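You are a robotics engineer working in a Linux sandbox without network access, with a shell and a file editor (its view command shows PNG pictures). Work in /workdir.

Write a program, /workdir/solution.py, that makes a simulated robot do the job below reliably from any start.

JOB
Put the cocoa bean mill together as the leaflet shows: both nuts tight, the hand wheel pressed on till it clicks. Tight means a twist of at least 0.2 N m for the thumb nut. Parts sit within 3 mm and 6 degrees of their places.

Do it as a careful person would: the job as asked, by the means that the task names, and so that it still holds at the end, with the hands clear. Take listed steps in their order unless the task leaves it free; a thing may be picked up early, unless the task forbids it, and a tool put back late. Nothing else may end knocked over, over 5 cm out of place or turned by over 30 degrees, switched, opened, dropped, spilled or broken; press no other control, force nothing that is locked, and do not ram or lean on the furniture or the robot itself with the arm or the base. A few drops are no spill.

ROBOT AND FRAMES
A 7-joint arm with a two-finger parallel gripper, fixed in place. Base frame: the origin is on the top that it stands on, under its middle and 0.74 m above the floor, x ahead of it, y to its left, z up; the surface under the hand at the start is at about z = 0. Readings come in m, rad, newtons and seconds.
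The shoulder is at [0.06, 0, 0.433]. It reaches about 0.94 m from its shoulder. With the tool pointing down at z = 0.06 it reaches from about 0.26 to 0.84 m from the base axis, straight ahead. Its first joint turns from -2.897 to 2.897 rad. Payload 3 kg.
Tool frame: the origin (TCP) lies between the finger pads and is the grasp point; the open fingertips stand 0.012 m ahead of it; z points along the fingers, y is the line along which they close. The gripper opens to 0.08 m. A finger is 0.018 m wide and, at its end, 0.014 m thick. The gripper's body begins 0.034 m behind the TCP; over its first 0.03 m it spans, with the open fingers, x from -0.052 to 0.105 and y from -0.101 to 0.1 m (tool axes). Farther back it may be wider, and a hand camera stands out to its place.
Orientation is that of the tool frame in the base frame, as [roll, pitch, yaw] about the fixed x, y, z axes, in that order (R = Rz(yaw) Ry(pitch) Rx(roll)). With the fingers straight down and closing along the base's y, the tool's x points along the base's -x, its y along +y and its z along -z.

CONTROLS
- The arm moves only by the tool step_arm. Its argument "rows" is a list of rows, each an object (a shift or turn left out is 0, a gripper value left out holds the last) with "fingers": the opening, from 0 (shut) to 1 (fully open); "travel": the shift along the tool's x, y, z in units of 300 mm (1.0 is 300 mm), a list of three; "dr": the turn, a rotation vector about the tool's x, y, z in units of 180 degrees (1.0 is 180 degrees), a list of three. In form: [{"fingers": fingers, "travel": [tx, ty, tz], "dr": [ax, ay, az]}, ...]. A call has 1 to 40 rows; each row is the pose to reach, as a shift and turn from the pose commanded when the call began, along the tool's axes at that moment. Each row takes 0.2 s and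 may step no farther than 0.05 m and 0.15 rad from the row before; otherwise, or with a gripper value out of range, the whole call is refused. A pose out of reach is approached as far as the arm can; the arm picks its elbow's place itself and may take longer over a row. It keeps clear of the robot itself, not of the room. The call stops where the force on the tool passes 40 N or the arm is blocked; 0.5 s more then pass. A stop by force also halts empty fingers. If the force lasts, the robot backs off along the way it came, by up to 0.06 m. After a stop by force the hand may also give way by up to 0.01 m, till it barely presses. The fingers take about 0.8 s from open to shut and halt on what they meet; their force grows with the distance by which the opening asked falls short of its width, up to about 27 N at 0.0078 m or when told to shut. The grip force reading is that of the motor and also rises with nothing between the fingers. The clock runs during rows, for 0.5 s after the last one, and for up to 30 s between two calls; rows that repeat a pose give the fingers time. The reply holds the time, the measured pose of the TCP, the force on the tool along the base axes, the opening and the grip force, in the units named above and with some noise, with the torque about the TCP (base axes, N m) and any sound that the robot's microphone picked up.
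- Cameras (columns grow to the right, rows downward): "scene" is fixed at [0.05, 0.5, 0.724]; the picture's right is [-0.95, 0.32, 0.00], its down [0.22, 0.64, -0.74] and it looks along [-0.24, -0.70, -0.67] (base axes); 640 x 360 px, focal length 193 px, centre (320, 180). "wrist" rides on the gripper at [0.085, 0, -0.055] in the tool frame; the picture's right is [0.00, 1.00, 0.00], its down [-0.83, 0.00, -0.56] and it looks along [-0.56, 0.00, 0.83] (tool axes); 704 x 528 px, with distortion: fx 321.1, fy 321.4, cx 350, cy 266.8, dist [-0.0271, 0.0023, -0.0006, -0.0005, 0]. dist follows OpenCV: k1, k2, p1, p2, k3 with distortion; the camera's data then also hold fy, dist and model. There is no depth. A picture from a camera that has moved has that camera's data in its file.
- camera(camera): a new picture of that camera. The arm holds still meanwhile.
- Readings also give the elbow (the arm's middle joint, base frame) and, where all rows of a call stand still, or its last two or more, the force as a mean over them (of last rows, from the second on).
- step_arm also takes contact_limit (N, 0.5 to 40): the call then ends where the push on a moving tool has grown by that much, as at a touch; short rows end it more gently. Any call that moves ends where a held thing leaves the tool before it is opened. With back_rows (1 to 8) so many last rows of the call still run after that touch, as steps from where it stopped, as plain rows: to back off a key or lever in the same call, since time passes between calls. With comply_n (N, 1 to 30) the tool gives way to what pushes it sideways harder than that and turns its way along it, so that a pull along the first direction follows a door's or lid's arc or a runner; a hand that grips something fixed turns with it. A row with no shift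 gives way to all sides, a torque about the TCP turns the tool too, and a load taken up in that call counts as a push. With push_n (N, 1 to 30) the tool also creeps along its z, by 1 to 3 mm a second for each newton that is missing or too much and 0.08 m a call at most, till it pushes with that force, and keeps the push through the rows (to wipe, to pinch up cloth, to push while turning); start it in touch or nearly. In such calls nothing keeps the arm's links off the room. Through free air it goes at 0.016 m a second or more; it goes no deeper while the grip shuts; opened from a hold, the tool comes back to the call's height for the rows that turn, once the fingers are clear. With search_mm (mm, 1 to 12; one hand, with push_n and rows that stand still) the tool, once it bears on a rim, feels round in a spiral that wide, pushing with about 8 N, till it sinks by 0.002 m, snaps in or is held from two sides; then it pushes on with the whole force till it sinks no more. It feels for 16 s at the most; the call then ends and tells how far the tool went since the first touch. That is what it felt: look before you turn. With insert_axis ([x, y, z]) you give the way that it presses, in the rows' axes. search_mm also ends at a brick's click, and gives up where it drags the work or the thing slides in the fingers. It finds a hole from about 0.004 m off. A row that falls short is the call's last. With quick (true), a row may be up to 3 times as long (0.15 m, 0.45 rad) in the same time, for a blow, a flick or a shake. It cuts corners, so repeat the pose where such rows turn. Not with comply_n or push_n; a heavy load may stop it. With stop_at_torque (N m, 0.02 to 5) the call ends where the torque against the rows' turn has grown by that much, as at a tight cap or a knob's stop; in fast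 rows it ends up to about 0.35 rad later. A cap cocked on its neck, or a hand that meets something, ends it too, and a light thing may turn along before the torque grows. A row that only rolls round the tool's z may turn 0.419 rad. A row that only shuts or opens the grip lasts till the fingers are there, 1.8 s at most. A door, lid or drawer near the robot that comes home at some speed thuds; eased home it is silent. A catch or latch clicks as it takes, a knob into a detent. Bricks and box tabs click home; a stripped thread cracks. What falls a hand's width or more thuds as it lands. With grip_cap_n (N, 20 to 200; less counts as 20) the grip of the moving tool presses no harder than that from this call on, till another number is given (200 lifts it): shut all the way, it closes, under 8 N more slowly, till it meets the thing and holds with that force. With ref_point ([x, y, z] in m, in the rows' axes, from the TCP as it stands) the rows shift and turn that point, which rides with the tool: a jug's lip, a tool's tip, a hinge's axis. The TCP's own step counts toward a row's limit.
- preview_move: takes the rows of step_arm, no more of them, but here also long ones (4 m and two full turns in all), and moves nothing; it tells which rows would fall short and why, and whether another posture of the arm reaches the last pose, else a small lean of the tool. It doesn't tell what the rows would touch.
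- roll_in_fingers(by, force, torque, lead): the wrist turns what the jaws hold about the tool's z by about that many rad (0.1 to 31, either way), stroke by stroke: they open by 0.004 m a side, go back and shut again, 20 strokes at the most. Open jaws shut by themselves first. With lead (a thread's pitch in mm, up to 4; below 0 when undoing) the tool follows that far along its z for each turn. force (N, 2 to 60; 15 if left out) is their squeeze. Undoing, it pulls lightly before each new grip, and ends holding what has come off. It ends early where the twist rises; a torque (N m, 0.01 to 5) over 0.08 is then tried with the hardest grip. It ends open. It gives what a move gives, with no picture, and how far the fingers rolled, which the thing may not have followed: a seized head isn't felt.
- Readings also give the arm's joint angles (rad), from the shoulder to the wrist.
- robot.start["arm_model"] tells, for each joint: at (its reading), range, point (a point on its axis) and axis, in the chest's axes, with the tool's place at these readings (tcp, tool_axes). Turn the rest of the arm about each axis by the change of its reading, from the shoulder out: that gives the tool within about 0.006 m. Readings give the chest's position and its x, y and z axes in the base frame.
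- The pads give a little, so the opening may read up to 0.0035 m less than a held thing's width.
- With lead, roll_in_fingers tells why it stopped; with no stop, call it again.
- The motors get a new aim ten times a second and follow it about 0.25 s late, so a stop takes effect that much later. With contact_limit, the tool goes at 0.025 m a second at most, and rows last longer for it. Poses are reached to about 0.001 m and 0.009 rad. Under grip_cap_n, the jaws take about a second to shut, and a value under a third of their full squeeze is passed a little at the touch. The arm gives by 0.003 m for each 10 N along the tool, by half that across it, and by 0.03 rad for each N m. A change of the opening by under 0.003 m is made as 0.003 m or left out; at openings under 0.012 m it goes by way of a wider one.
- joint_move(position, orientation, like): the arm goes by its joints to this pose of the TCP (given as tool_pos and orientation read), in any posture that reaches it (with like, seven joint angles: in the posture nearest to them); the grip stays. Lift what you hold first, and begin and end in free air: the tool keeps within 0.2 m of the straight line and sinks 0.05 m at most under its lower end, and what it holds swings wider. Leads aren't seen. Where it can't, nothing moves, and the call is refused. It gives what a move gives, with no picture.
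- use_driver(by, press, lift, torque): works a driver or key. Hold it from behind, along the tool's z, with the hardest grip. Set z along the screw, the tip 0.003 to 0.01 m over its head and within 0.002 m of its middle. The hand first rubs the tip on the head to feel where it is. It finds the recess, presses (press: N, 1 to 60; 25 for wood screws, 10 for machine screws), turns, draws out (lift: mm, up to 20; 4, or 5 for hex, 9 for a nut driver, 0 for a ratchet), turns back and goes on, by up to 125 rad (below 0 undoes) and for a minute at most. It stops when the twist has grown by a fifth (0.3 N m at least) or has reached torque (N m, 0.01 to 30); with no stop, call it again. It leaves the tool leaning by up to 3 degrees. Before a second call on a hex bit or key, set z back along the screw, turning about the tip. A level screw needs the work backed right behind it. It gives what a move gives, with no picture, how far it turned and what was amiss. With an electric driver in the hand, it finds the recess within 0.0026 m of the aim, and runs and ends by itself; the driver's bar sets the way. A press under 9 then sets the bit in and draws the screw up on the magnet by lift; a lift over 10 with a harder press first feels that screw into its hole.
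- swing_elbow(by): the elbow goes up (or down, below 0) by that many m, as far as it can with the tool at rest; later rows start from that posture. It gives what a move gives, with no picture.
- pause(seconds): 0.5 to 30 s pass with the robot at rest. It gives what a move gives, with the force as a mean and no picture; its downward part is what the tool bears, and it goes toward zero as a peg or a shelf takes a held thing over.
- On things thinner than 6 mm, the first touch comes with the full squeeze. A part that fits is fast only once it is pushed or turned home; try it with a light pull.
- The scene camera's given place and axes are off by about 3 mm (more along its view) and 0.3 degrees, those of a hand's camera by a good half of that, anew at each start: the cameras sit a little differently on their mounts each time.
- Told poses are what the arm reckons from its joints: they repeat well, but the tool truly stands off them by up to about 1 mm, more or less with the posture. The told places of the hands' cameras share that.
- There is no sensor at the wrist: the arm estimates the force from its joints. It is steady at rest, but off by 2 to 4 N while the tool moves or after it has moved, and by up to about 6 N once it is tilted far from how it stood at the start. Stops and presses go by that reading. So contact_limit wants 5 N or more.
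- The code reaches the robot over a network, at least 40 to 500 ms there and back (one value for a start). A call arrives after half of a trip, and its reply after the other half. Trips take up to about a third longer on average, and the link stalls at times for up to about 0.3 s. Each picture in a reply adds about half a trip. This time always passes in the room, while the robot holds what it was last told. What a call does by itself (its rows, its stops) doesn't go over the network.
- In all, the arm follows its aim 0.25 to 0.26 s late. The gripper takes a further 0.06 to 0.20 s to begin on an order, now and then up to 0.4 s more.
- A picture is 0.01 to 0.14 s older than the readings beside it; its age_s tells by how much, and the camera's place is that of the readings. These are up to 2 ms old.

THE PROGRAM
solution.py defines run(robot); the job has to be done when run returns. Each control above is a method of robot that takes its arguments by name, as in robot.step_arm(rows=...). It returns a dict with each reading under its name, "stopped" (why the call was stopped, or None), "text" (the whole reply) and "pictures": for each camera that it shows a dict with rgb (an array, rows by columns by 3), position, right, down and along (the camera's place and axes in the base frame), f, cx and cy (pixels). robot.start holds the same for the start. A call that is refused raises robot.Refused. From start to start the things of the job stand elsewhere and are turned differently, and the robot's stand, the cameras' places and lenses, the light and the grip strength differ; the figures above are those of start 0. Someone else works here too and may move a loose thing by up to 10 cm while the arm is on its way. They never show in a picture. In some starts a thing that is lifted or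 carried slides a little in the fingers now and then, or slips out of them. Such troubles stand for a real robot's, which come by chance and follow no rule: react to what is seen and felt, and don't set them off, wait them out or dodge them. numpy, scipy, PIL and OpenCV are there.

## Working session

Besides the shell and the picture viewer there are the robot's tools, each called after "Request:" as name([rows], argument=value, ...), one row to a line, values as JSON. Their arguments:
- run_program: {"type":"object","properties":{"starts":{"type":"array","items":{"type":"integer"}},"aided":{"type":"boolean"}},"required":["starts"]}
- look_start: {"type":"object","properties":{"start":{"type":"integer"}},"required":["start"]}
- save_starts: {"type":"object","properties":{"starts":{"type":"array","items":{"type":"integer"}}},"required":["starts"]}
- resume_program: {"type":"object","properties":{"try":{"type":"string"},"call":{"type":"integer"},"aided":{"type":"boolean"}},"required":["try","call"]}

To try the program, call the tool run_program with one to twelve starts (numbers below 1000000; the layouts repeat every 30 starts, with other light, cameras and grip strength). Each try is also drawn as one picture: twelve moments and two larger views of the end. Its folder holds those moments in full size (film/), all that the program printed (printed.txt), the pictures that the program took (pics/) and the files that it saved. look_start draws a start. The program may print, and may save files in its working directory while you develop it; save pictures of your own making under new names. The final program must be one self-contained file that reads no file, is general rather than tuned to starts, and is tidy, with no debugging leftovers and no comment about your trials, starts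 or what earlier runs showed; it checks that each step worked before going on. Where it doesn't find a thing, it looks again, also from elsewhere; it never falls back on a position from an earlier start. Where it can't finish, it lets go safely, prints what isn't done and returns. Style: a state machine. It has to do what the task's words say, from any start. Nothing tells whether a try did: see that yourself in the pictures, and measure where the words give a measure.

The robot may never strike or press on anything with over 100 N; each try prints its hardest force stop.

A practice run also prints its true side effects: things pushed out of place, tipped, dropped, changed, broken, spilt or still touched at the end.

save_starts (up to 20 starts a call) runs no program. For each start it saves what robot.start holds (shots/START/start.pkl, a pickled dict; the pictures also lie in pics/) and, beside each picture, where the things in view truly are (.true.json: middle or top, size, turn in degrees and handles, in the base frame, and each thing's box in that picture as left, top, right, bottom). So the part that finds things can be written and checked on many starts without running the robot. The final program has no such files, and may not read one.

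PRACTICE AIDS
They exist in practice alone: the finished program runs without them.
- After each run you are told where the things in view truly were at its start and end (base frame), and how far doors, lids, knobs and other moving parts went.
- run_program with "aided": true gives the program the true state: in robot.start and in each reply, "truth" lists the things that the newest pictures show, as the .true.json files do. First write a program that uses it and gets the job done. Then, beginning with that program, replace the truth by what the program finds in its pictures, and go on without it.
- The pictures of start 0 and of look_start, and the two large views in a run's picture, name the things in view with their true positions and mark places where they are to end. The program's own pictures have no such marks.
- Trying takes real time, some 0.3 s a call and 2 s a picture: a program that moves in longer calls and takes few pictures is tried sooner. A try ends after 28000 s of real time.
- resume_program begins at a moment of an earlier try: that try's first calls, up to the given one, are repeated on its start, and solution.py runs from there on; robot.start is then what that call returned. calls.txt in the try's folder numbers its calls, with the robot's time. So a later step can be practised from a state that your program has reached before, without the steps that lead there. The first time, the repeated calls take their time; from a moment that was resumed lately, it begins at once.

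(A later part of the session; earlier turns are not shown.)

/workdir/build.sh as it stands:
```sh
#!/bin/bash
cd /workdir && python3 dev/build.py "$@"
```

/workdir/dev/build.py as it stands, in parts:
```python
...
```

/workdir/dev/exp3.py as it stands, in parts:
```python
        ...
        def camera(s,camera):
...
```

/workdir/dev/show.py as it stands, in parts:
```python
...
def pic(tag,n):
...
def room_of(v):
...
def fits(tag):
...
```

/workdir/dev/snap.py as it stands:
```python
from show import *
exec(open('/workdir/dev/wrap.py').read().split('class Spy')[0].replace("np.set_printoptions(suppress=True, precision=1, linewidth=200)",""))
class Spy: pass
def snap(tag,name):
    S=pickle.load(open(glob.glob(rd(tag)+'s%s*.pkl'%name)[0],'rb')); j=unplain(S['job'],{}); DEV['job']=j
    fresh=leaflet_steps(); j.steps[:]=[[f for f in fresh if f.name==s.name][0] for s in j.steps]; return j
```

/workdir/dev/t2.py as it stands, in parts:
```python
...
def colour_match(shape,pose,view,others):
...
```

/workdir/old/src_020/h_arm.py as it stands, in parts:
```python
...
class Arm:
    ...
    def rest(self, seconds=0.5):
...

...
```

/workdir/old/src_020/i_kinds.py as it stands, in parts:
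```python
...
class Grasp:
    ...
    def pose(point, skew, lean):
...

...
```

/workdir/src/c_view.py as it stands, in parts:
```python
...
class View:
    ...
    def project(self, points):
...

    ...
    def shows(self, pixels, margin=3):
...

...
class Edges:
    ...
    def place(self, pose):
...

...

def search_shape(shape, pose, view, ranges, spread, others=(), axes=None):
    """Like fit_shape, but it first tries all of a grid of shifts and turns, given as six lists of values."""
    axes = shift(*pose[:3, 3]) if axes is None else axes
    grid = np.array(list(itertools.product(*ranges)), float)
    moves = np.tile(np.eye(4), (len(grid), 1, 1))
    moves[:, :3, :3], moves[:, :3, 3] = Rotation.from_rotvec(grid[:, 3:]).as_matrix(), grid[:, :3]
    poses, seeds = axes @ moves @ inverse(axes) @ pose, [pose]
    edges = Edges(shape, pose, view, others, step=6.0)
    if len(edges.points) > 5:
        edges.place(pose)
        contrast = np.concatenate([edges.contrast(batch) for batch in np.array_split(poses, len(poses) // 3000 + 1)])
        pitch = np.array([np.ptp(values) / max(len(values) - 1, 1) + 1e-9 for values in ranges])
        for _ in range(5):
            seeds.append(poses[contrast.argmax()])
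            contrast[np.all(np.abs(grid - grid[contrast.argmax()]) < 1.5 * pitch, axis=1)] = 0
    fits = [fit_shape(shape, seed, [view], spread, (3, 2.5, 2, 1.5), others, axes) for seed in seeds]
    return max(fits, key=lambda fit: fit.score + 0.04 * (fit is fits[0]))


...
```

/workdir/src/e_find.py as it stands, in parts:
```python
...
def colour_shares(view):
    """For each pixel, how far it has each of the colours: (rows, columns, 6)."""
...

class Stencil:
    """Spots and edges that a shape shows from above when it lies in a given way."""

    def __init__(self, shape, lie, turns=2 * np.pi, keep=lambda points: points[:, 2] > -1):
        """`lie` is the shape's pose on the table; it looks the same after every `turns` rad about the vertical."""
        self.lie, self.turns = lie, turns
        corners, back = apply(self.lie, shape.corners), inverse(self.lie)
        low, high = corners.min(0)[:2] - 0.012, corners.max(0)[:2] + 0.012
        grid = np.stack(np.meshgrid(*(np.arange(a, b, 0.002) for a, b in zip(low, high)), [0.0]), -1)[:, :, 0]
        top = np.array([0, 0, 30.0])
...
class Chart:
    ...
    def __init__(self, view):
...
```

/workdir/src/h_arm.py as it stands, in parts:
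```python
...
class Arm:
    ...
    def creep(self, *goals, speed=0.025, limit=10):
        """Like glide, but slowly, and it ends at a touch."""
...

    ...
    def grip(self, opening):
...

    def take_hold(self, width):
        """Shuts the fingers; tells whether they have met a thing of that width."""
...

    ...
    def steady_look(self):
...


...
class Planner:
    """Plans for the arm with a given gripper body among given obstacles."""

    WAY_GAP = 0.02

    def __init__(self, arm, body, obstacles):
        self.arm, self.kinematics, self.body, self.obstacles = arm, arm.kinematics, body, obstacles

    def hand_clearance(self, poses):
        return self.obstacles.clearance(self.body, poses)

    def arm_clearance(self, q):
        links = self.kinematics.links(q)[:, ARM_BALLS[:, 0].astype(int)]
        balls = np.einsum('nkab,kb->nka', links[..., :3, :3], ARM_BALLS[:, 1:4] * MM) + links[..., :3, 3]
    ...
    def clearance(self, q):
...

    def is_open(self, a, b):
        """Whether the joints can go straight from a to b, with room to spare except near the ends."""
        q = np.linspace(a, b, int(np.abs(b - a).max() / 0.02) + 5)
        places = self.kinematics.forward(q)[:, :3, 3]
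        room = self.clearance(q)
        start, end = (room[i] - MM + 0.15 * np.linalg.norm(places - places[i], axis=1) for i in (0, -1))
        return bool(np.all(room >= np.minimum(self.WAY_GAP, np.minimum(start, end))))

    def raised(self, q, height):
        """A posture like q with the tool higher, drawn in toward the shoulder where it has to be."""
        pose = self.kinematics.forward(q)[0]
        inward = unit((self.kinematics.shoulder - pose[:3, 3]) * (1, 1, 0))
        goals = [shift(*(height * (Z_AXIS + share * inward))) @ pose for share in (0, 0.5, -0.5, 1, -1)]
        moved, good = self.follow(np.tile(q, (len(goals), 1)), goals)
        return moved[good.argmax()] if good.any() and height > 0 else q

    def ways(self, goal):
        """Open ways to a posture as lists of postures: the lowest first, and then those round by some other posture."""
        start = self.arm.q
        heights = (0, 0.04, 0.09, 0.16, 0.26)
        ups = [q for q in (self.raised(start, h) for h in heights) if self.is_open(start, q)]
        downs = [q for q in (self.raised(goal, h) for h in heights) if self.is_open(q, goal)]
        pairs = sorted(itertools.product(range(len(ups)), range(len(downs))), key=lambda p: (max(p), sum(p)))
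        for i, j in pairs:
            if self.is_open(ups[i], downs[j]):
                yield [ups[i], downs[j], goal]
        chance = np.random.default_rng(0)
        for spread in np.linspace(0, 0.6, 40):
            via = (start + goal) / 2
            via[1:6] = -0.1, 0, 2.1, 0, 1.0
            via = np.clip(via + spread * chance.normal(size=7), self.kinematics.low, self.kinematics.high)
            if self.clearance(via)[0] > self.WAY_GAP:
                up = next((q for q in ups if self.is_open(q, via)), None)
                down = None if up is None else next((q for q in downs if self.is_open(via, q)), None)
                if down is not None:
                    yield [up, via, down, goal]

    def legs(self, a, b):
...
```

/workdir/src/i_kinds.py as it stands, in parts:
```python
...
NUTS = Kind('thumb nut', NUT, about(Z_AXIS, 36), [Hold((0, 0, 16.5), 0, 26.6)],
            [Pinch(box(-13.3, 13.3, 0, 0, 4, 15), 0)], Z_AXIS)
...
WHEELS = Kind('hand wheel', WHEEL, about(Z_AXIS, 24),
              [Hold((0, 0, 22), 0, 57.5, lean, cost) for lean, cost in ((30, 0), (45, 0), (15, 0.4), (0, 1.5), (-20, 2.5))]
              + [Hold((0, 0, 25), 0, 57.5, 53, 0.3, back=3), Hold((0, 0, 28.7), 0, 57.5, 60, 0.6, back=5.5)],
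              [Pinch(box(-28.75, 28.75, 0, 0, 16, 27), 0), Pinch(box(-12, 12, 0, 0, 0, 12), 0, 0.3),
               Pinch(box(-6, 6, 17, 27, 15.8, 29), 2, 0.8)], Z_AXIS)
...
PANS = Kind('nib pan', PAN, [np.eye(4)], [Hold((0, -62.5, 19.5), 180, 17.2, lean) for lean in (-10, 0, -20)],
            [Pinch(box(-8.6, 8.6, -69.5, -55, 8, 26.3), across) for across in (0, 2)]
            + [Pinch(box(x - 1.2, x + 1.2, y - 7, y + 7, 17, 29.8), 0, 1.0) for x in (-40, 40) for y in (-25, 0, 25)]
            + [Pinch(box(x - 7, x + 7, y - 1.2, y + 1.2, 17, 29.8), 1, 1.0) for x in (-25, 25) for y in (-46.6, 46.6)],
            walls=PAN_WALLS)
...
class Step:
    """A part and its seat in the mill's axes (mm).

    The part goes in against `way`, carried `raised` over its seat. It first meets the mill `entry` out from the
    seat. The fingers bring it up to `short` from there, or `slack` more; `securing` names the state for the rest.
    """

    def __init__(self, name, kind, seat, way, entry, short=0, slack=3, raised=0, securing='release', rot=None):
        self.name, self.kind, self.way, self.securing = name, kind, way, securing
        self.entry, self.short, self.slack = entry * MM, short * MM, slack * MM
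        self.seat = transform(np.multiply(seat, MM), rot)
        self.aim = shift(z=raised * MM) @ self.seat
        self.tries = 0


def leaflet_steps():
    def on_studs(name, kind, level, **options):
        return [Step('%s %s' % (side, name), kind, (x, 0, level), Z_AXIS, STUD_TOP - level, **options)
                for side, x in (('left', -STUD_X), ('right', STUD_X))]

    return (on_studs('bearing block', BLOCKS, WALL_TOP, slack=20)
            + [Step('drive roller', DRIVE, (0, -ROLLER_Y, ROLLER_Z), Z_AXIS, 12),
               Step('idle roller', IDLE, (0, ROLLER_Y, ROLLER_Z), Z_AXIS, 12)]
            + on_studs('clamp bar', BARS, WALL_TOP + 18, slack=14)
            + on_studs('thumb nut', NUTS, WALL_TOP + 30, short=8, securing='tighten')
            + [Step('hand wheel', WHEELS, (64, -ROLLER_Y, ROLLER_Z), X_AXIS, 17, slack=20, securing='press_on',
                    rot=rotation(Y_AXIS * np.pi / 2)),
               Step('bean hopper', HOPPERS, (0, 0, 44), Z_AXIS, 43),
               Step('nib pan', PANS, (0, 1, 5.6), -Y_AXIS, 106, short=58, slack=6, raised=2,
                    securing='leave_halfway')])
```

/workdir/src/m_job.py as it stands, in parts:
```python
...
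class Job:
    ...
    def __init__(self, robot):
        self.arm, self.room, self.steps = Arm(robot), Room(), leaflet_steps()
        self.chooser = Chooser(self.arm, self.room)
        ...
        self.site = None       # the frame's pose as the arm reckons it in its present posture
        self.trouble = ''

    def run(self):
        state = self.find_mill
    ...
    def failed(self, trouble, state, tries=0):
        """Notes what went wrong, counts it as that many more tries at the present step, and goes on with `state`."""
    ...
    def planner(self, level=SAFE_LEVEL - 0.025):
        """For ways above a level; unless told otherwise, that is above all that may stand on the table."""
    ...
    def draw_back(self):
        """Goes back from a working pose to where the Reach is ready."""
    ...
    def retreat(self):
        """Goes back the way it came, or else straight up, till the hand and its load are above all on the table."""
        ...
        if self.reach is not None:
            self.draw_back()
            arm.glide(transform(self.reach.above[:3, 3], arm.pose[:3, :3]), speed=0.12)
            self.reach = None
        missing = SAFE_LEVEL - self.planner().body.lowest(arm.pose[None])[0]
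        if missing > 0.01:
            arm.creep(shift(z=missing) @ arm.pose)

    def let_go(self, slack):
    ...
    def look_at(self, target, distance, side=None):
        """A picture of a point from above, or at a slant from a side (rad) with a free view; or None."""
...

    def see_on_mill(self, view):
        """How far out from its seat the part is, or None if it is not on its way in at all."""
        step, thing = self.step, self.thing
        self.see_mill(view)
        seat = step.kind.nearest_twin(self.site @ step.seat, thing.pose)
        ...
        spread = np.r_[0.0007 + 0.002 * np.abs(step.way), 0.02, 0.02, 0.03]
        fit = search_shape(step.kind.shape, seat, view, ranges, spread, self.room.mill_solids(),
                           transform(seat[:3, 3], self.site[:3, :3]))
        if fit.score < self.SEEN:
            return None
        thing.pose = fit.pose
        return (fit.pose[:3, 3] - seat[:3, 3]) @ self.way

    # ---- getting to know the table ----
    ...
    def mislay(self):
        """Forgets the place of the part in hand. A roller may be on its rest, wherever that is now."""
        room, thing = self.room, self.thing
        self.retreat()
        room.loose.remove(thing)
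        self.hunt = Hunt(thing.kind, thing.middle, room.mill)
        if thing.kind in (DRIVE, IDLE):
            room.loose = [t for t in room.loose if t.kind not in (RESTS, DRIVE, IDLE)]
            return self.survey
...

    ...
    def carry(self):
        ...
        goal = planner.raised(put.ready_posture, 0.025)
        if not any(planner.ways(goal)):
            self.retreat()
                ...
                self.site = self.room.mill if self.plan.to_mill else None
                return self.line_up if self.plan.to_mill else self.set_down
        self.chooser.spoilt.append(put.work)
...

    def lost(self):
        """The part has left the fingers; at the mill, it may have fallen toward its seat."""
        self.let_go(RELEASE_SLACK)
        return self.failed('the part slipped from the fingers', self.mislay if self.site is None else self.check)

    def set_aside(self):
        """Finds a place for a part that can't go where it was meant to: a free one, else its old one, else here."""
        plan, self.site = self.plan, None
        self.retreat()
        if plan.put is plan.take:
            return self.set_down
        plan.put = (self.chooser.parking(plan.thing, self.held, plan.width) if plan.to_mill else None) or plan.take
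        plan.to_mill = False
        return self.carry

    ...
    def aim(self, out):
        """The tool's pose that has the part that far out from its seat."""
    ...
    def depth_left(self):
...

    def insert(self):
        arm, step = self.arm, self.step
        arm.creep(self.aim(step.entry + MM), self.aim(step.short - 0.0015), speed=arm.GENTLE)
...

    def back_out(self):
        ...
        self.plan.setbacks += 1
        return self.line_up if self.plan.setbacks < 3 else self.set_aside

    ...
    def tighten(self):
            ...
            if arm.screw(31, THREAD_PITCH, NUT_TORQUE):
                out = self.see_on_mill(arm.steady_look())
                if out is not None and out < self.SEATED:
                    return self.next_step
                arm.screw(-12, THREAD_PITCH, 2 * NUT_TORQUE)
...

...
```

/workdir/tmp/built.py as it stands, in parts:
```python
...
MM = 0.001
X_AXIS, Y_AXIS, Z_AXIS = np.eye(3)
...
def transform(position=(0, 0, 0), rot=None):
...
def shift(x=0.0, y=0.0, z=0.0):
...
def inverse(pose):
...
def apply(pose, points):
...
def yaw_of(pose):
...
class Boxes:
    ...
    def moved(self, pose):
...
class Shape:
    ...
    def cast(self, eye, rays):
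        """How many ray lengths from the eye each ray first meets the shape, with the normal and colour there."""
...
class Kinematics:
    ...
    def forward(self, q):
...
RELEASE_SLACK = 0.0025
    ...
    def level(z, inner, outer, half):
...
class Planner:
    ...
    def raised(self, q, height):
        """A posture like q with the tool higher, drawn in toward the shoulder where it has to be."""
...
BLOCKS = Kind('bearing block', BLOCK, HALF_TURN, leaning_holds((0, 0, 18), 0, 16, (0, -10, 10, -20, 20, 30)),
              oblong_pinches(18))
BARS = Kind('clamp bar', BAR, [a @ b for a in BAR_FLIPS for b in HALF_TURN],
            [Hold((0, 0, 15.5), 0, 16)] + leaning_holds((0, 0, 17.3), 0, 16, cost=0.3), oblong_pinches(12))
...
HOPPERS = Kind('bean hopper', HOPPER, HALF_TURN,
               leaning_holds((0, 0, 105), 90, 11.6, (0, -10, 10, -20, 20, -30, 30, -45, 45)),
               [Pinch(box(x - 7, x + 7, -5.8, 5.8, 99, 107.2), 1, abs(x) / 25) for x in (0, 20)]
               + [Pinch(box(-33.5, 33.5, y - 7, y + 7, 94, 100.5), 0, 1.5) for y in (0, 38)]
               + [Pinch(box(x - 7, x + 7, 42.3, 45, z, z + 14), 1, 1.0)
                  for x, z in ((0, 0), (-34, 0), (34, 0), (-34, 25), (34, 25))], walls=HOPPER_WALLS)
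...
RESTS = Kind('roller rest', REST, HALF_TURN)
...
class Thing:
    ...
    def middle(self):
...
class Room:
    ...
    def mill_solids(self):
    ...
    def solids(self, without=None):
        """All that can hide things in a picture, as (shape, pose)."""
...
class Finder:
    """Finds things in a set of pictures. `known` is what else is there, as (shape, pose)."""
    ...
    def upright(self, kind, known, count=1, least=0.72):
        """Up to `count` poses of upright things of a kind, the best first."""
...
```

```bash
cd /workdir && export OMP_NUM_THREADS=1 OPENBLAS_NUM_THREADS=1 && python3 - <<'E'
def sub(p,*pairs):
    s=open(p).read()
    for a,b in pairs:
        assert s.count(a)==1,(p,a,s.count(a))
        s=s.replace(a,b)
    open(p,'w').write(s)
open('dev/ed.py','w').write('''def sub(p,*pairs):
    s=open(p).read()
    for a,b in pairs:
        assert s.count(a)==1,(p,a,s.count(a))
        s=s.replace(a,b)
    open(p,'w').write(s)
''')
sub('src/e_find.py',('''class Stencil:
''','''def colour_match(shape, pose, view, others):
    """How far the pixels at which a shape should show have its colours, from 0 to 1."""
    corners = np.clip(view.project(apply(pose, shape.corners)), 0, (view.width, view.height))
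    pixels = np.stack(np.meshgrid(*np.linspace(corners.min(0), corners.max(0), 30).T), -1).reshape(-1, 2)
    rays = view.rays(pixels)
    casts = [s.cast(apply(inverse(p), view.eye), rays @ p[:3, :3]) for s, p in [(shape, pose), *others]]
    depths, colours = np.array([cast[0] for cast in casts]), casts[0][2]
    own = np.isfinite(depths[0]) & (depths.argmin(0) == 0) & view.shows(pixels)
    columns, rows = pixels[own].astype(int).T
    return colour_shares(view)[rows, columns, colours[own]].mean() if own.any() else 0.0


class Stencil:
'''))
sub('src/c_view.py',('''def search_shape(shape, pose, view, ranges, spread, others=(), axes=None):
    """Like fit_shape, but it first tries all of a grid of shifts and turns, given as six lists of values."""
''','''def search_shape(shape, pose, view, ranges, spread, others=(), axes=None, favour=0.04):
    """Like fit_shape, but it also tries a grid of shifts and turns, given as six lists of values.

    One of those has to score better than the given pose by `favour`.
    """
'''),("fit.score + 0.04 * (fit is fits[0])","fit.score + favour * (fit is fits[0])"))
sub('src/h_arm.py',('''    def is_open(self, a, b):
''','''    def is_open(self, a, b, spare=0.02):
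'''),("np.minimum(self.WAY_GAP, np.minimum(start, end))","np.minimum(spare, np.minimum(start, end))"),
('''    WAY_GAP = 0.02

''',''),
('''        return moved[good.argmax()] if good.any() and height > 0 else q
''','''        good &= self.clearance(moved) > min(0.012, self.clearance(q)[0] - MM)
        return moved[good.argmax()] if good.any() and height > 0 else q
'''),
('''    def ways(self, goal):
        """Open ways to a posture as lists of postures: the lowest first, and then those round by some other posture."""
''','''    def ways(self, goal, detours=60):
        """Open ways to a posture as lists of postures: the lowest first, and then detours by some other posture."""
'''),
("if self.is_open(start, q)]","if self.is_open(start, q, 0.008)]"),("if self.is_open(q, goal)]","if self.is_open(q, goal, 0.008)]"),
('''        chance = np.random.default_rng(0)
        for spread in np.linspace(0, 0.6, 40):
            via = (start + goal) / 2
            via[1:6] = -0.1, 0, 2.1, 0, 1.0
            via = np.clip(via + spread * chance.normal(size=7), self.kinematics.low, self.kinematics.high)
            if self.clearance(via)[0] > self.WAY_GAP:
                up = next((q for q in ups if self.is_open(q, via)), None)
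                down = None if up is None else next((q for q in downs if self.is_open(via, q)), None)
                if down is not None:
                    yield [up, via, down, goal]
''','''        middle, chance = (start + goal) / 2, np.random.default_rng(0)
        high = np.r_[middle[0], -0.1, 0, 2.1, 0, 1.0, middle[6]]
        for share in np.linspace(0.05, 1, detours):
            via = middle + min(1, 2 * share) * (high - middle) + 0.6 * share * chance.normal(size=7)
            via = np.clip(via, self.kinematics.low, self.kinematics.high)
            if self.clearance(via)[0] > 0.02:
                up = next((q for q in ups if self.is_open(q, via)), None)
                down = None if up is None else next((q for q in downs if self.is_open(via, q)), None)
                if down is not None:
                    yield [up, via, down, goal]
'''))
sub('src/i_kinds.py',('''    seat. The fingers bring it up to `short` from there, or `slack` more; `securing` names the state for the rest.
''','''    seat. The fingers bring it up to `short` from there, or `slack` more. `aiming` and `securing` name the states
    that come before and after that.
'''),
('''    def __init__(self, name, kind, seat, way, entry, short=0, slack=3, raised=0, securing='release', rot=None):
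        self.name, self.kind, self.way, self.securing = name, kind, way, securing
''','''    def __init__(self, name, kind, seat, way, entry, short=0, slack=3, raised=0, rot=None,
                 aiming='line_up', securing='release'):
        self.name, self.kind, self.way, self.aiming, self.securing = name, kind, way, aiming, securing
'''),
('''short=58, slack=6, raised=2,
                    securing''','''short=58, slack=6, raised=2.5,
                    aiming='level', securing'''))
sub('src/m_job.py',
('''    def see_on_mill(self, view):
        """How far out from its seat the part is, or None if it is not on its way in at all."""
        step, thing = self.step, self.thing
''','''    def see_on_mill(self, view, felt=False):
        """How far out from its seat the part is, or None if it is not on its way in at all.

        Less has to show of a part that was `felt` to go home.
        """
        step, thing, others = self.step, self.thing, self.room.mill_solids()
'''),
('''        fit = search_shape(step.kind.shape, seat, view, ranges, spread, self.room.mill_solids(),
                           transform(seat[:3, 3], self.site[:3, :3]))
        if fit.score < self.SEEN:
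            return None
        thing.pose = fit.pose
        return (fit.pose[:3, 3] - seat[:3, 3]) @ self.way
''','''        fit = search_shape(step.kind.shape, seat, view, ranges, spread, others,
                           transform(seat[:3, 3], self.site[:3, :3]), favour=0.2 if felt else 0.04)
        if fit.score + colour_match(step.kind.shape, fit.pose, view, others) < (0.7 if felt else 1.0):
            return None
        thing.pose = fit.pose
        return (fit.pose[:3, 3] - seat[:3, 3]) @ self.way

    def is_home(self, out):
        return out is not None and out < self.SEATED and (self.step.kind is not WHEELS or 'snap' in self.arm.heard)

    def see_from_outside(self, felt=False):
        """Tells whether the part is in its seat, by pictures from the side from which it goes in, or the front."""
        step, mill = self.step, self.room.mill
        target = apply(mill @ shift(*(0.05 * step.way)) @ step.seat, step.kind.shape.centre)
        for side in (0.6, -0.6):
            view = self.look_at(target, 0.2, yaw_of(mill) + side - (0 if step.way is X_AXIS else np.pi / 2))
            self.site = mill
            if view is not None and self.is_home(self.see_on_mill(view, felt)):
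                return True
        return False
'''),
('''        """Forgets the place of the part in hand. A roller may be on its rest, wherever that is now."""
        room, thing = self.room, self.thing
        self.retreat()
        room.loose.remove(thing)
''','''        """Forgets the part's place, unless it is in its seat after all. A roller may be on its rest, wherever that is."""
        room, thing = self.room, self.thing
        self.retreat()
        if self.site is not None and self.step.kind is not NUTS and self.see_from_outside():
            return self.next_step
        room.loose.remove(thing)
'''),
("if not any(planner.ways(goal)):","if not any(planner.ways(goal, detours=0)):"),
("return self.line_up if self.plan.to_mill else self.set_down","return getattr(self, self.step.aiming) if self.plan.to_mill else self.set_down"),
('''    def insert(self):
''','''    def level(self):
        """The fingers hide the pan from the camera. So it is set down before the mill and taken anew, as planned."""
        arm, plan = self.arm, self.plan
        self.held = plan.held
        ready = self.aim(self.step.entry + 0.012)
        down = shift(z=-self.step.aim[2, 3]) @ ready
        arm.creep(ready, down, speed=arm.GENTLE, limit=6)
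        arm.grip(plan.width + 2 * RELEASE_SLACK)
        arm.creep(down, speed=arm.GENTLE)
        if not arm.take_hold(plan.width):
            return self.lost
        arm.creep(ready, speed=arm.GENTLE)
        return self.insert

    def insert(self):
'''),
("return self.line_up if self.plan.setbacks < 3","return getattr(self, self.step.aiming) if self.plan.setbacks < 3"),
('''        self.let_go(RELEASE_SLACK)
        return self.check

    def check(self):
        """Looks whether the part, now free of the fingers, sits in its place."""
        out = self.see_on_mill(self.arm.steady_look())
        if out is None:
            return self.failed('the part is not on the mill', self.mislay)
        if out > self.SEATED or (self.step.kind is WHEELS and 'snap' not in self.arm.heard):
            return self.failed('the part does not sit right', self.grip_anew)
        return self.next_step
''','''        self.felt_home = self.depth_left() < self.SEATED
        self.let_go(RELEASE_SLACK)
        return self.check

    def check(self):
        """Looks whether the part, now free of the fingers, sits in its place."""
        out = self.see_on_mill(self.arm.steady_look(), self.felt_home)
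        if out is None:
            return self.failed('the part is not on the mill', self.mislay)
        return self.next_step if self.is_home(out) else self.failed('the part does not sit right', self.grip_anew)
'''),
('''        self.let_go(RELEASE_SLACK)
        return self.failed('the part slipped from the fingers', self.mislay if self.site is None else self.check)
''','''        self.felt_home = False
        self.let_go(RELEASE_SLACK)
        at_mill = self.site is not None and self.step.kind is not PANS
        return self.failed('the part slipped from the fingers', self.check if at_mill else self.mislay)
'''),
('''        self.trouble = ''

''','''        self.felt_home = False
        self.trouble = ''

'''),
('''                out = self.see_on_mill(arm.steady_look())
                if out is not None and out < self.SEATED:
''','''                if self.is_home(self.see_on_mill(arm.steady_look(), self.depth_left() < self.SEATED)):
'''),
('''                self.draw_back()
                if left < self.SEATED and self.see_on_mill(arm.steady_look()) is not None:
                    return self.next_step
                self.retreat()
        return self.failed('the pan does not go home', self.give_up)
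''','''                self.retreat()
                if left < self.SEATED:
                    return self.next_step if self.see_from_outside(felt=True) else self.mislay
        return self.failed('the pan does not go home', self.give_up)
'''))
E
grep -n "WAY_GAP" src/*.py dev/*.py; grep -h "roll_in" -A3 runs/021_start63/log.txt | cut -c1-330 | head -20;  for s in 61 70 71; do grep -B12 -A22 "not where it was" runs/021_start$s/log.txt | grep -v "pause" | cut -c1-200 | head -34; echo; done
```

```text
   #226 roll_in_fingers {'by': 31, 'force': 15, 'torque': 0.35, 'lead': 1.25} -> [-51.2  -0.4 111.5] F[-1.8 -0.2  0.2] w38.5 fingers rolled: 19.373 | strokes: 7
   #227 roll_in_fingers {'by': 31, 'force': 15, 'torque': 0.35, 'lead': 1.25} -> [-51.2  -0.6 107.6] F[-2.  -0.6  1.3] w38.7 fingers rolled: 15.708 | strokes: 6
   #228 roll_in_fingers {'by': 31, 'force': 15, 'torque': 0.35, 'lead': 1.25} -> [-50.8   0.1 106.9] F[-2.  -0.7 -0.1] w38.4 fingers rolled: 2.618 | strokes: 3 | stopped: the twist at the wrist rose to the torque asked for
   #229 pause  -> [-50.8   0.1 106.9] F[-2.  -0.7 -0.1] w38.4 
   p046 see_mill 0.42 n1412 at [-0.3  0.4 -0.5] moved [-0.2  0.4  0.1] rot [ 0.1 -0.   0.1]
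   p046 see_on_mill 0.61 n172 at [-51.3   0.4  91.8] moved [-0.1  0.1  0.5] rot [0.  0.2 0. ]
--
   #257 roll_in_fingers {'by': 31, 'force': 15, 'torque': 0.35, 'lead': 1.25} -> [ 51.2   0.2 111.4] F[-2.5 -1.1 -0.2] w41.4 fingers rolled: 16.755 | strokes: 6
   #258 roll_in_fingers {'by': 31, 'force': 15, 'torque': 0.35, 'lead': 1.25} -> [ 51.    1.  109.2] F[-1.3  0.2  0.3] w41.1 fingers rolled: 15.708 | strokes: 6
   #259 roll_in_fingers {'by': 31, 'force': 15, 'torque': 0.35, 'lead': 1.25} -> [ 51.7  -0.3 108.7] F[-0.9  1.3 -0.9] w40.9 fingers rolled: 5.672 | strokes: 4 | stopped: the twist at the wrist rose to the torque asked for
   #260 pause  -> [ 51.7  -0.3 108.7] F[-1.   1.3 -0.8] w40.9 
   p051 see_mill 0.47 n1242 at [-0.4  0.7  0.4] moved [-0.2  0.4  0.3] rot [-0.2  0.   0. ]
   p051 see_on_mill 0.73 n171 at [50.7  0.3 92.1] moved [-0.1 -0.6  0. ] rot [ 0.2  0.1 -0. ]
   p046 see_on_mill 0.95 n172 at [-51.1   0.6  79.4] moved [ 0.1  0.2 -0.1] rot [-0.4  0.1 -0.1]
[next_step] left clamp bar t=309 #203 real 359 
   #204 step_arm  -> [-50.6   1.7 138.1] F[-0.8  0.   0.7] w21.7 
   #205 step_arm  -> [-51.4   0.1 140.2] F[-1.3  0.5  1.2] w21.7 
[choose] right clamp bar t=312 #205 real 360 
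   plan clamp bar at [-198.5 -260.8    0. ] tilt 0 w16 o28 lean 0 cost 0.9 -> mill [51.   0.  95.3] lean 0 cost 1.4
[approach] right clamp bar t=312 #205 real 361 
   #206 step_arm  -> [-51.4   0.1 140.1] F[-1.4  0.5  1.2] w27.4 
   #207 joint_move  -> [-199.  -261.3  180.7] F[ 0.1 -0.1  0.6] w27.4 
   #208 joint_move  -> [-198.3 -260.6  140.8] F[-0.2 -0.3  0.6] w27.4 
   p047 see_thing 0.00 n124 at [-198.5 -260.8    0. ] moved [0. 0. 0.] rot [0. 0. 0.]
[mislay] right clamp bar t=317 #210 real 366 the part is not where it was
   #211 step_arm  -> [-198.5 -260.5  140.8] F[-0.3 -0.4  0.4] w27.4 
[search] right clamp bar t=318 #211 real 366 
   #212 joint_move  -> [-198.4 -322.1  321.2] F[1.1 0.1 0.9] w27.4 
   #215 joint_move  -> [-199.8 -311.4  320.2] F[ 1.4 -0.1  1.4] w27.4 
   #218 joint_move  -> [   0.6 -311.7  320.9] F[-0.8  0.1  0.9] w27.4 
   leads ['[ 348.3 -124.6    8. ]', '[ 336.  -188.5   33. ]']
[inspect] right clamp bar t=327 #220 real 377 
   #221 joint_move  -> [ 289.8 -120.5  170. ] F[ 0.1 -0.9  0.1] w27.4 
   #224 joint_move  -> [ 305.7 -133.2  174. ] F[-0.3 -0.9  1.1] w27.4 
   #227 joint_move  -> [274.5 -78.7 156.6] F[ 0.   0.  -0.1] w27.4 
[search] right clamp bar t=340 #229 real 391 
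   leads ['[ 336.  -188.5   33. ]']
[inspect] right clamp bar t=340 #229 real 391 
   #230 joint_move  -> [ 249.2 -191.5  181.2] F[-0.9  0.9  0. ] w27.4 
   #233 joint_move  -> [ 293.2 -197.1  198.8] F[-0.5  0.1  0.8] w27.4 

   p046 see_on_mill 0.93 n168 at [-51.4  -0.1  79.5] moved [-0.5 -0.1 -0.2] rot [-0.1 -0.2 -0. ]
[next_step] left clamp bar t=368 #209 real 415 
   #210 step_arm  -> [-50.6   0.8 138.1] F[-1.  -0.2 -1.5] w21.2 
   #211 step_arm  -> [-51.6  -0.5 139.9] F[-1.4 -0.9 -1.6] w21.2 
[choose] right clamp bar t=372 #211 real 417 
   plan clamp bar at [-52.4 -88.6   0. ] tilt 0 w66 o79 lean 20 cost 5.7 -> PARK [-199.5 -120.5   19.2] lean 0 cost 1.2
[approach] right clamp bar t=372 #211 real 421 
   #212 step_arm  -> [-51.6  -0.5 139.9] F[-1.3 -0.9 -1.4] w79.2 
   #213 joint_move  -> [-52.2   0.1 180.5] F[ 0.1 -0.1 -0.9] w79.2 
   #214 joint_move  -> [-53.1 -91.5 141.3] F[ 0.9  0.1 -2.3] w79.2 
   p047 see_thing 0.00 n163 at [-52.3 -88.4   0. ] moved [0.1 0.3 0. ] rot [0.  0.  0.1]
[mislay] right clamp bar t=383 #216 real 430 the part is not where it was
   #217 step_arm  -> [-51.5 -92.  141.3] F[ 0.2  1.3 -2.1] w79.2 
[search] right clamp bar t=385 #217 real 431 
   #218 joint_move  -> [-52.7 -26.7 320.1] F[ 0.4 -1.8  0.4] w79.2 
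   #221 joint_move  -> [  0.1  31.6 320.8] F[-0.9 -0.7 -1.5] w79.2 
   #224 joint_move  -> [-200.3   32.   320.3] F[ 0.2 -1.5 -1.4] w79.2 
   leads ['[-147.1  -21.6    6. ]', '[-170.1  -29.9   33. ]']
[inspect] right clamp bar t=400 #226 real 445 
   #227 joint_move  -> [-143.8   64.1  154.4] F[ 0.1 -0.8 -0.3] w79.2 
   #230 joint_move  -> [-233.7  -18.5  194.4] F[-1.2  0.6 -3.1] w79.2 
   #231 joint_move  -> [-233.9  -18.8  154.4] F[-1.2  0.6 -2.1] w79.2 
   #234 joint_move  -> [-221.2  -66.8  154.1] F[-0.5  1.4 -2.1] w79.2 
   found clamp bar at [-146.4  -21.5    6. ] up [0.0, 0.0, 1.0]
[choose] right clamp bar t=415 #236 real 459 
   plan clamp bar at [-146.4  -21.5    0. ] tilt 0 w16 o28 lean 0 cost 1.2 -> mill [51.   0.  95.3] lean 0 cost 2.2
[approach] right clamp bar t=415 #236 real 460 
   #237 step_arm  -> [-221.1  -66.7  154. ] F[-0.3  1.3 -1.8] w27.7 
--
   #265 step_arm  -> [ 50.7  -0.1 140.5] F[-1.1 -0.5 -2.4] w21.2 
[choose] left thumb nut t=474 #265 real 520 
   plan thumb nut at [414.1 -63.9   0. ] tilt 0 w27 o39 lean 0 cost 1.7 -> mill [-51.    0.  116.3] lean 0 cost 0.3
[approach] left thumb nut t=474 #265 real 521 
   #266 step_arm  -> [ 50.8  -0.1 140.4] F[-1.1 -0.5 -2.4] w38.5 

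   found bearing block at [-162.9  116.7    8. ] up [0.0, 0.0, 1.0]
[choose] right bearing block t=140 #80 real 144 
   plan bearing block at [-162.9  116.7    0. ] tilt 0 w16 o28 lean 0 cost 0.8 -> mill [51.  -0.  79.8] lean 0 cost 1.4
[approach] right bearing block t=140 #80 real 144 
   #81 step_arm  -> [-130.6  165.6  169.6] F[ 0.5 -1.  -1.5] w27.7 
   #82 joint_move  -> [-162.8  116.8  142.8] F[ 0.5 -0.1 -0.8] w27.7 
   p024 see_thing 0.94 n216 at [-162.6  116.6    0. ] moved [ 0.3 -0.1  0. ] rot [ 0.  0. -0.]
   #85 step_arm {'contact_limit': 10} -> [-162.7  116.5   48.6] F[ 1.1 -2.3 -0.9] w27.7 
   p025 see_thing 0.03 n312 at [-162.6  116.6    0. ] moved [-0.1 -0.   0. ] rot [0.  0.  0.1]
[mislay] right bearing block t=153 #87 real 154 the part is not where it was
   #88 step_arm  -> [-162.7  116.1  142.6] F[ 0.7  0.1 -2.5] w27.7 
[search] right bearing block t=156 #88 real 156 
   #89 joint_move  -> [-162.7  177.7  321. ] F[ 0.3 -1.6 -4.3] w27.7 
   leads ['[-218.2   92.4   33. ]']
[inspect] right bearing block t=162 #91 real 161 
   #92 joint_move  -> [-183.9  -10.5  166.3] F[-0.1  1.2  1.8] w27.7 
   #95 joint_move  -> [-95.5 105.2 193.4] F[-0.2 -1.  -2.6] w27.7 
   #96 joint_move  -> [-95.4 105.  153.7] F[ 1.3 -1.8 -0.2] w27.7 
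   #99 joint_move  -> [-186.4  141.7  194.7] F[ 0.5 -1.8 -1.2] w27.7 
   found bearing block at [-226.   112.3    8. ] up [0.0, 0.0, 1.0]
[choose] right bearing block t=177 #101 real 176 
   plan bearing block at [-226.   112.3    0. ] tilt 0 w16 o28 lean 20 cost 2.6 -> mill [51.  -0.  79.8] lean 20 cost 1.6
[approach] right bearing block t=177 #101 real 176 
   #102 step_arm  -> [-186.3  141.5  194.7] F[ 0.3 -1.8 -1.5] w27.7 
   #103 joint_move  -> [-225.8  112.4  142.7] F[ 1.  -0.2  0. ] w27.7 
   p030 see_thing 0.96 n202 at [-225.8  112.2    0. ] moved [ 0.2 -0.1  0. ] rot [0. 0. 0.]
   #106 step_arm {'contact_limit': 10} -> [-226.4  111.9   47.9] F[ 0.8 -2.2  1.3] w27.7 
```

```bash
cd /workdir && export OMP_NUM_THREADS=1 OPENBLAS_NUM_THREADS=1 && ./build.sh "dict(verbose=1, limit=1900)" && cat > dev/t1.py <<'E'
from snap import *
np.set_printoptions(precision=2,linewidth=220)
for tag,n in (('021_63','346_carry'),('021_70','503_carry')):
    j=snap(tag,n); K=j.arm.kinematics; put=j.plan.put; P=j.planner(0.0)
    j.arm.q=j.plan.take.ready_posture
    for w in itertools.islice(P.ways(P.raised(put.ready_posture,0.025)),3): print(tag,[np.round(K.forward(q)[0][:3,3]*1000) for q in w])
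    P=j.planner(); j.arm.q=j.plan.take.above_posture
    for w in itertools.islice(P.ways(put.above_posture),2): print(tag,'high',[np.round(K.forward(q)[0][:3,3]*1000) for q in w])
for s in (60,62,71):
    vs=[pic('021_%d'%s,i) for i in range(6,13)]; R=room_of(vs[-1]); R.loose=[]; F=Finder(vs[:3])
    print(s,[len(F.upright(k,R.solids(),2)) for k in (RESTS,HOPPERS,PANS,WHEELS,BLOCKS,BARS,NUTS)])
E
python3 dev/t1.py
```

```text
021_63 [array([ 60., 469., 139.]), array([480.,  89., 212.]), array([480.,  89.,  52.])]
021_63 [array([ 60., 469., 209.]), array([480.,  89., 212.]), array([480.,  89.,  52.])]
021_63 [array([ 60., 469.,  49.]), array([480.,  89., 312.]), array([480.,  89.,  52.])]
021_63 high [array([ 60., 469., 144.]), array([480.,  89., 235.]), array([480.,  89., 145.])]
021_63 high [array([ 60., 469., 184.]), array([480.,  89., 235.]), array([480.,  89., 145.])]
021_70 [array([  68., -358.,  210.]), array([562., 303., 612.]), array([253., 128.,  52.]), array([253., 128.,  52.])]
021_70 [array([  68., -358.,  139.]), array([499., 357., 577.]), array([253., 128.,  52.]), array([253., 128.,  52.])]
021_70 [array([  68., -358.,   89.]), array([469., 152., 482.]), array([253., 128.,  52.]), array([253., 128.,  52.])]
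021_70 high [array([  68., -358.,  185.]), array([291., 153., 234.]), array([253., 128., 145.])]
021_70 high [array([  68., -358.,  235.]), array([291., 153., 234.]), array([253., 128., 145.])]
60 [1, 1, 1, 1, 2, 2, 2]
62 [1, 0, 1, 1, 2, 2, 2]
71 [2, 1, 1, 1, 2, 2, 2]
```

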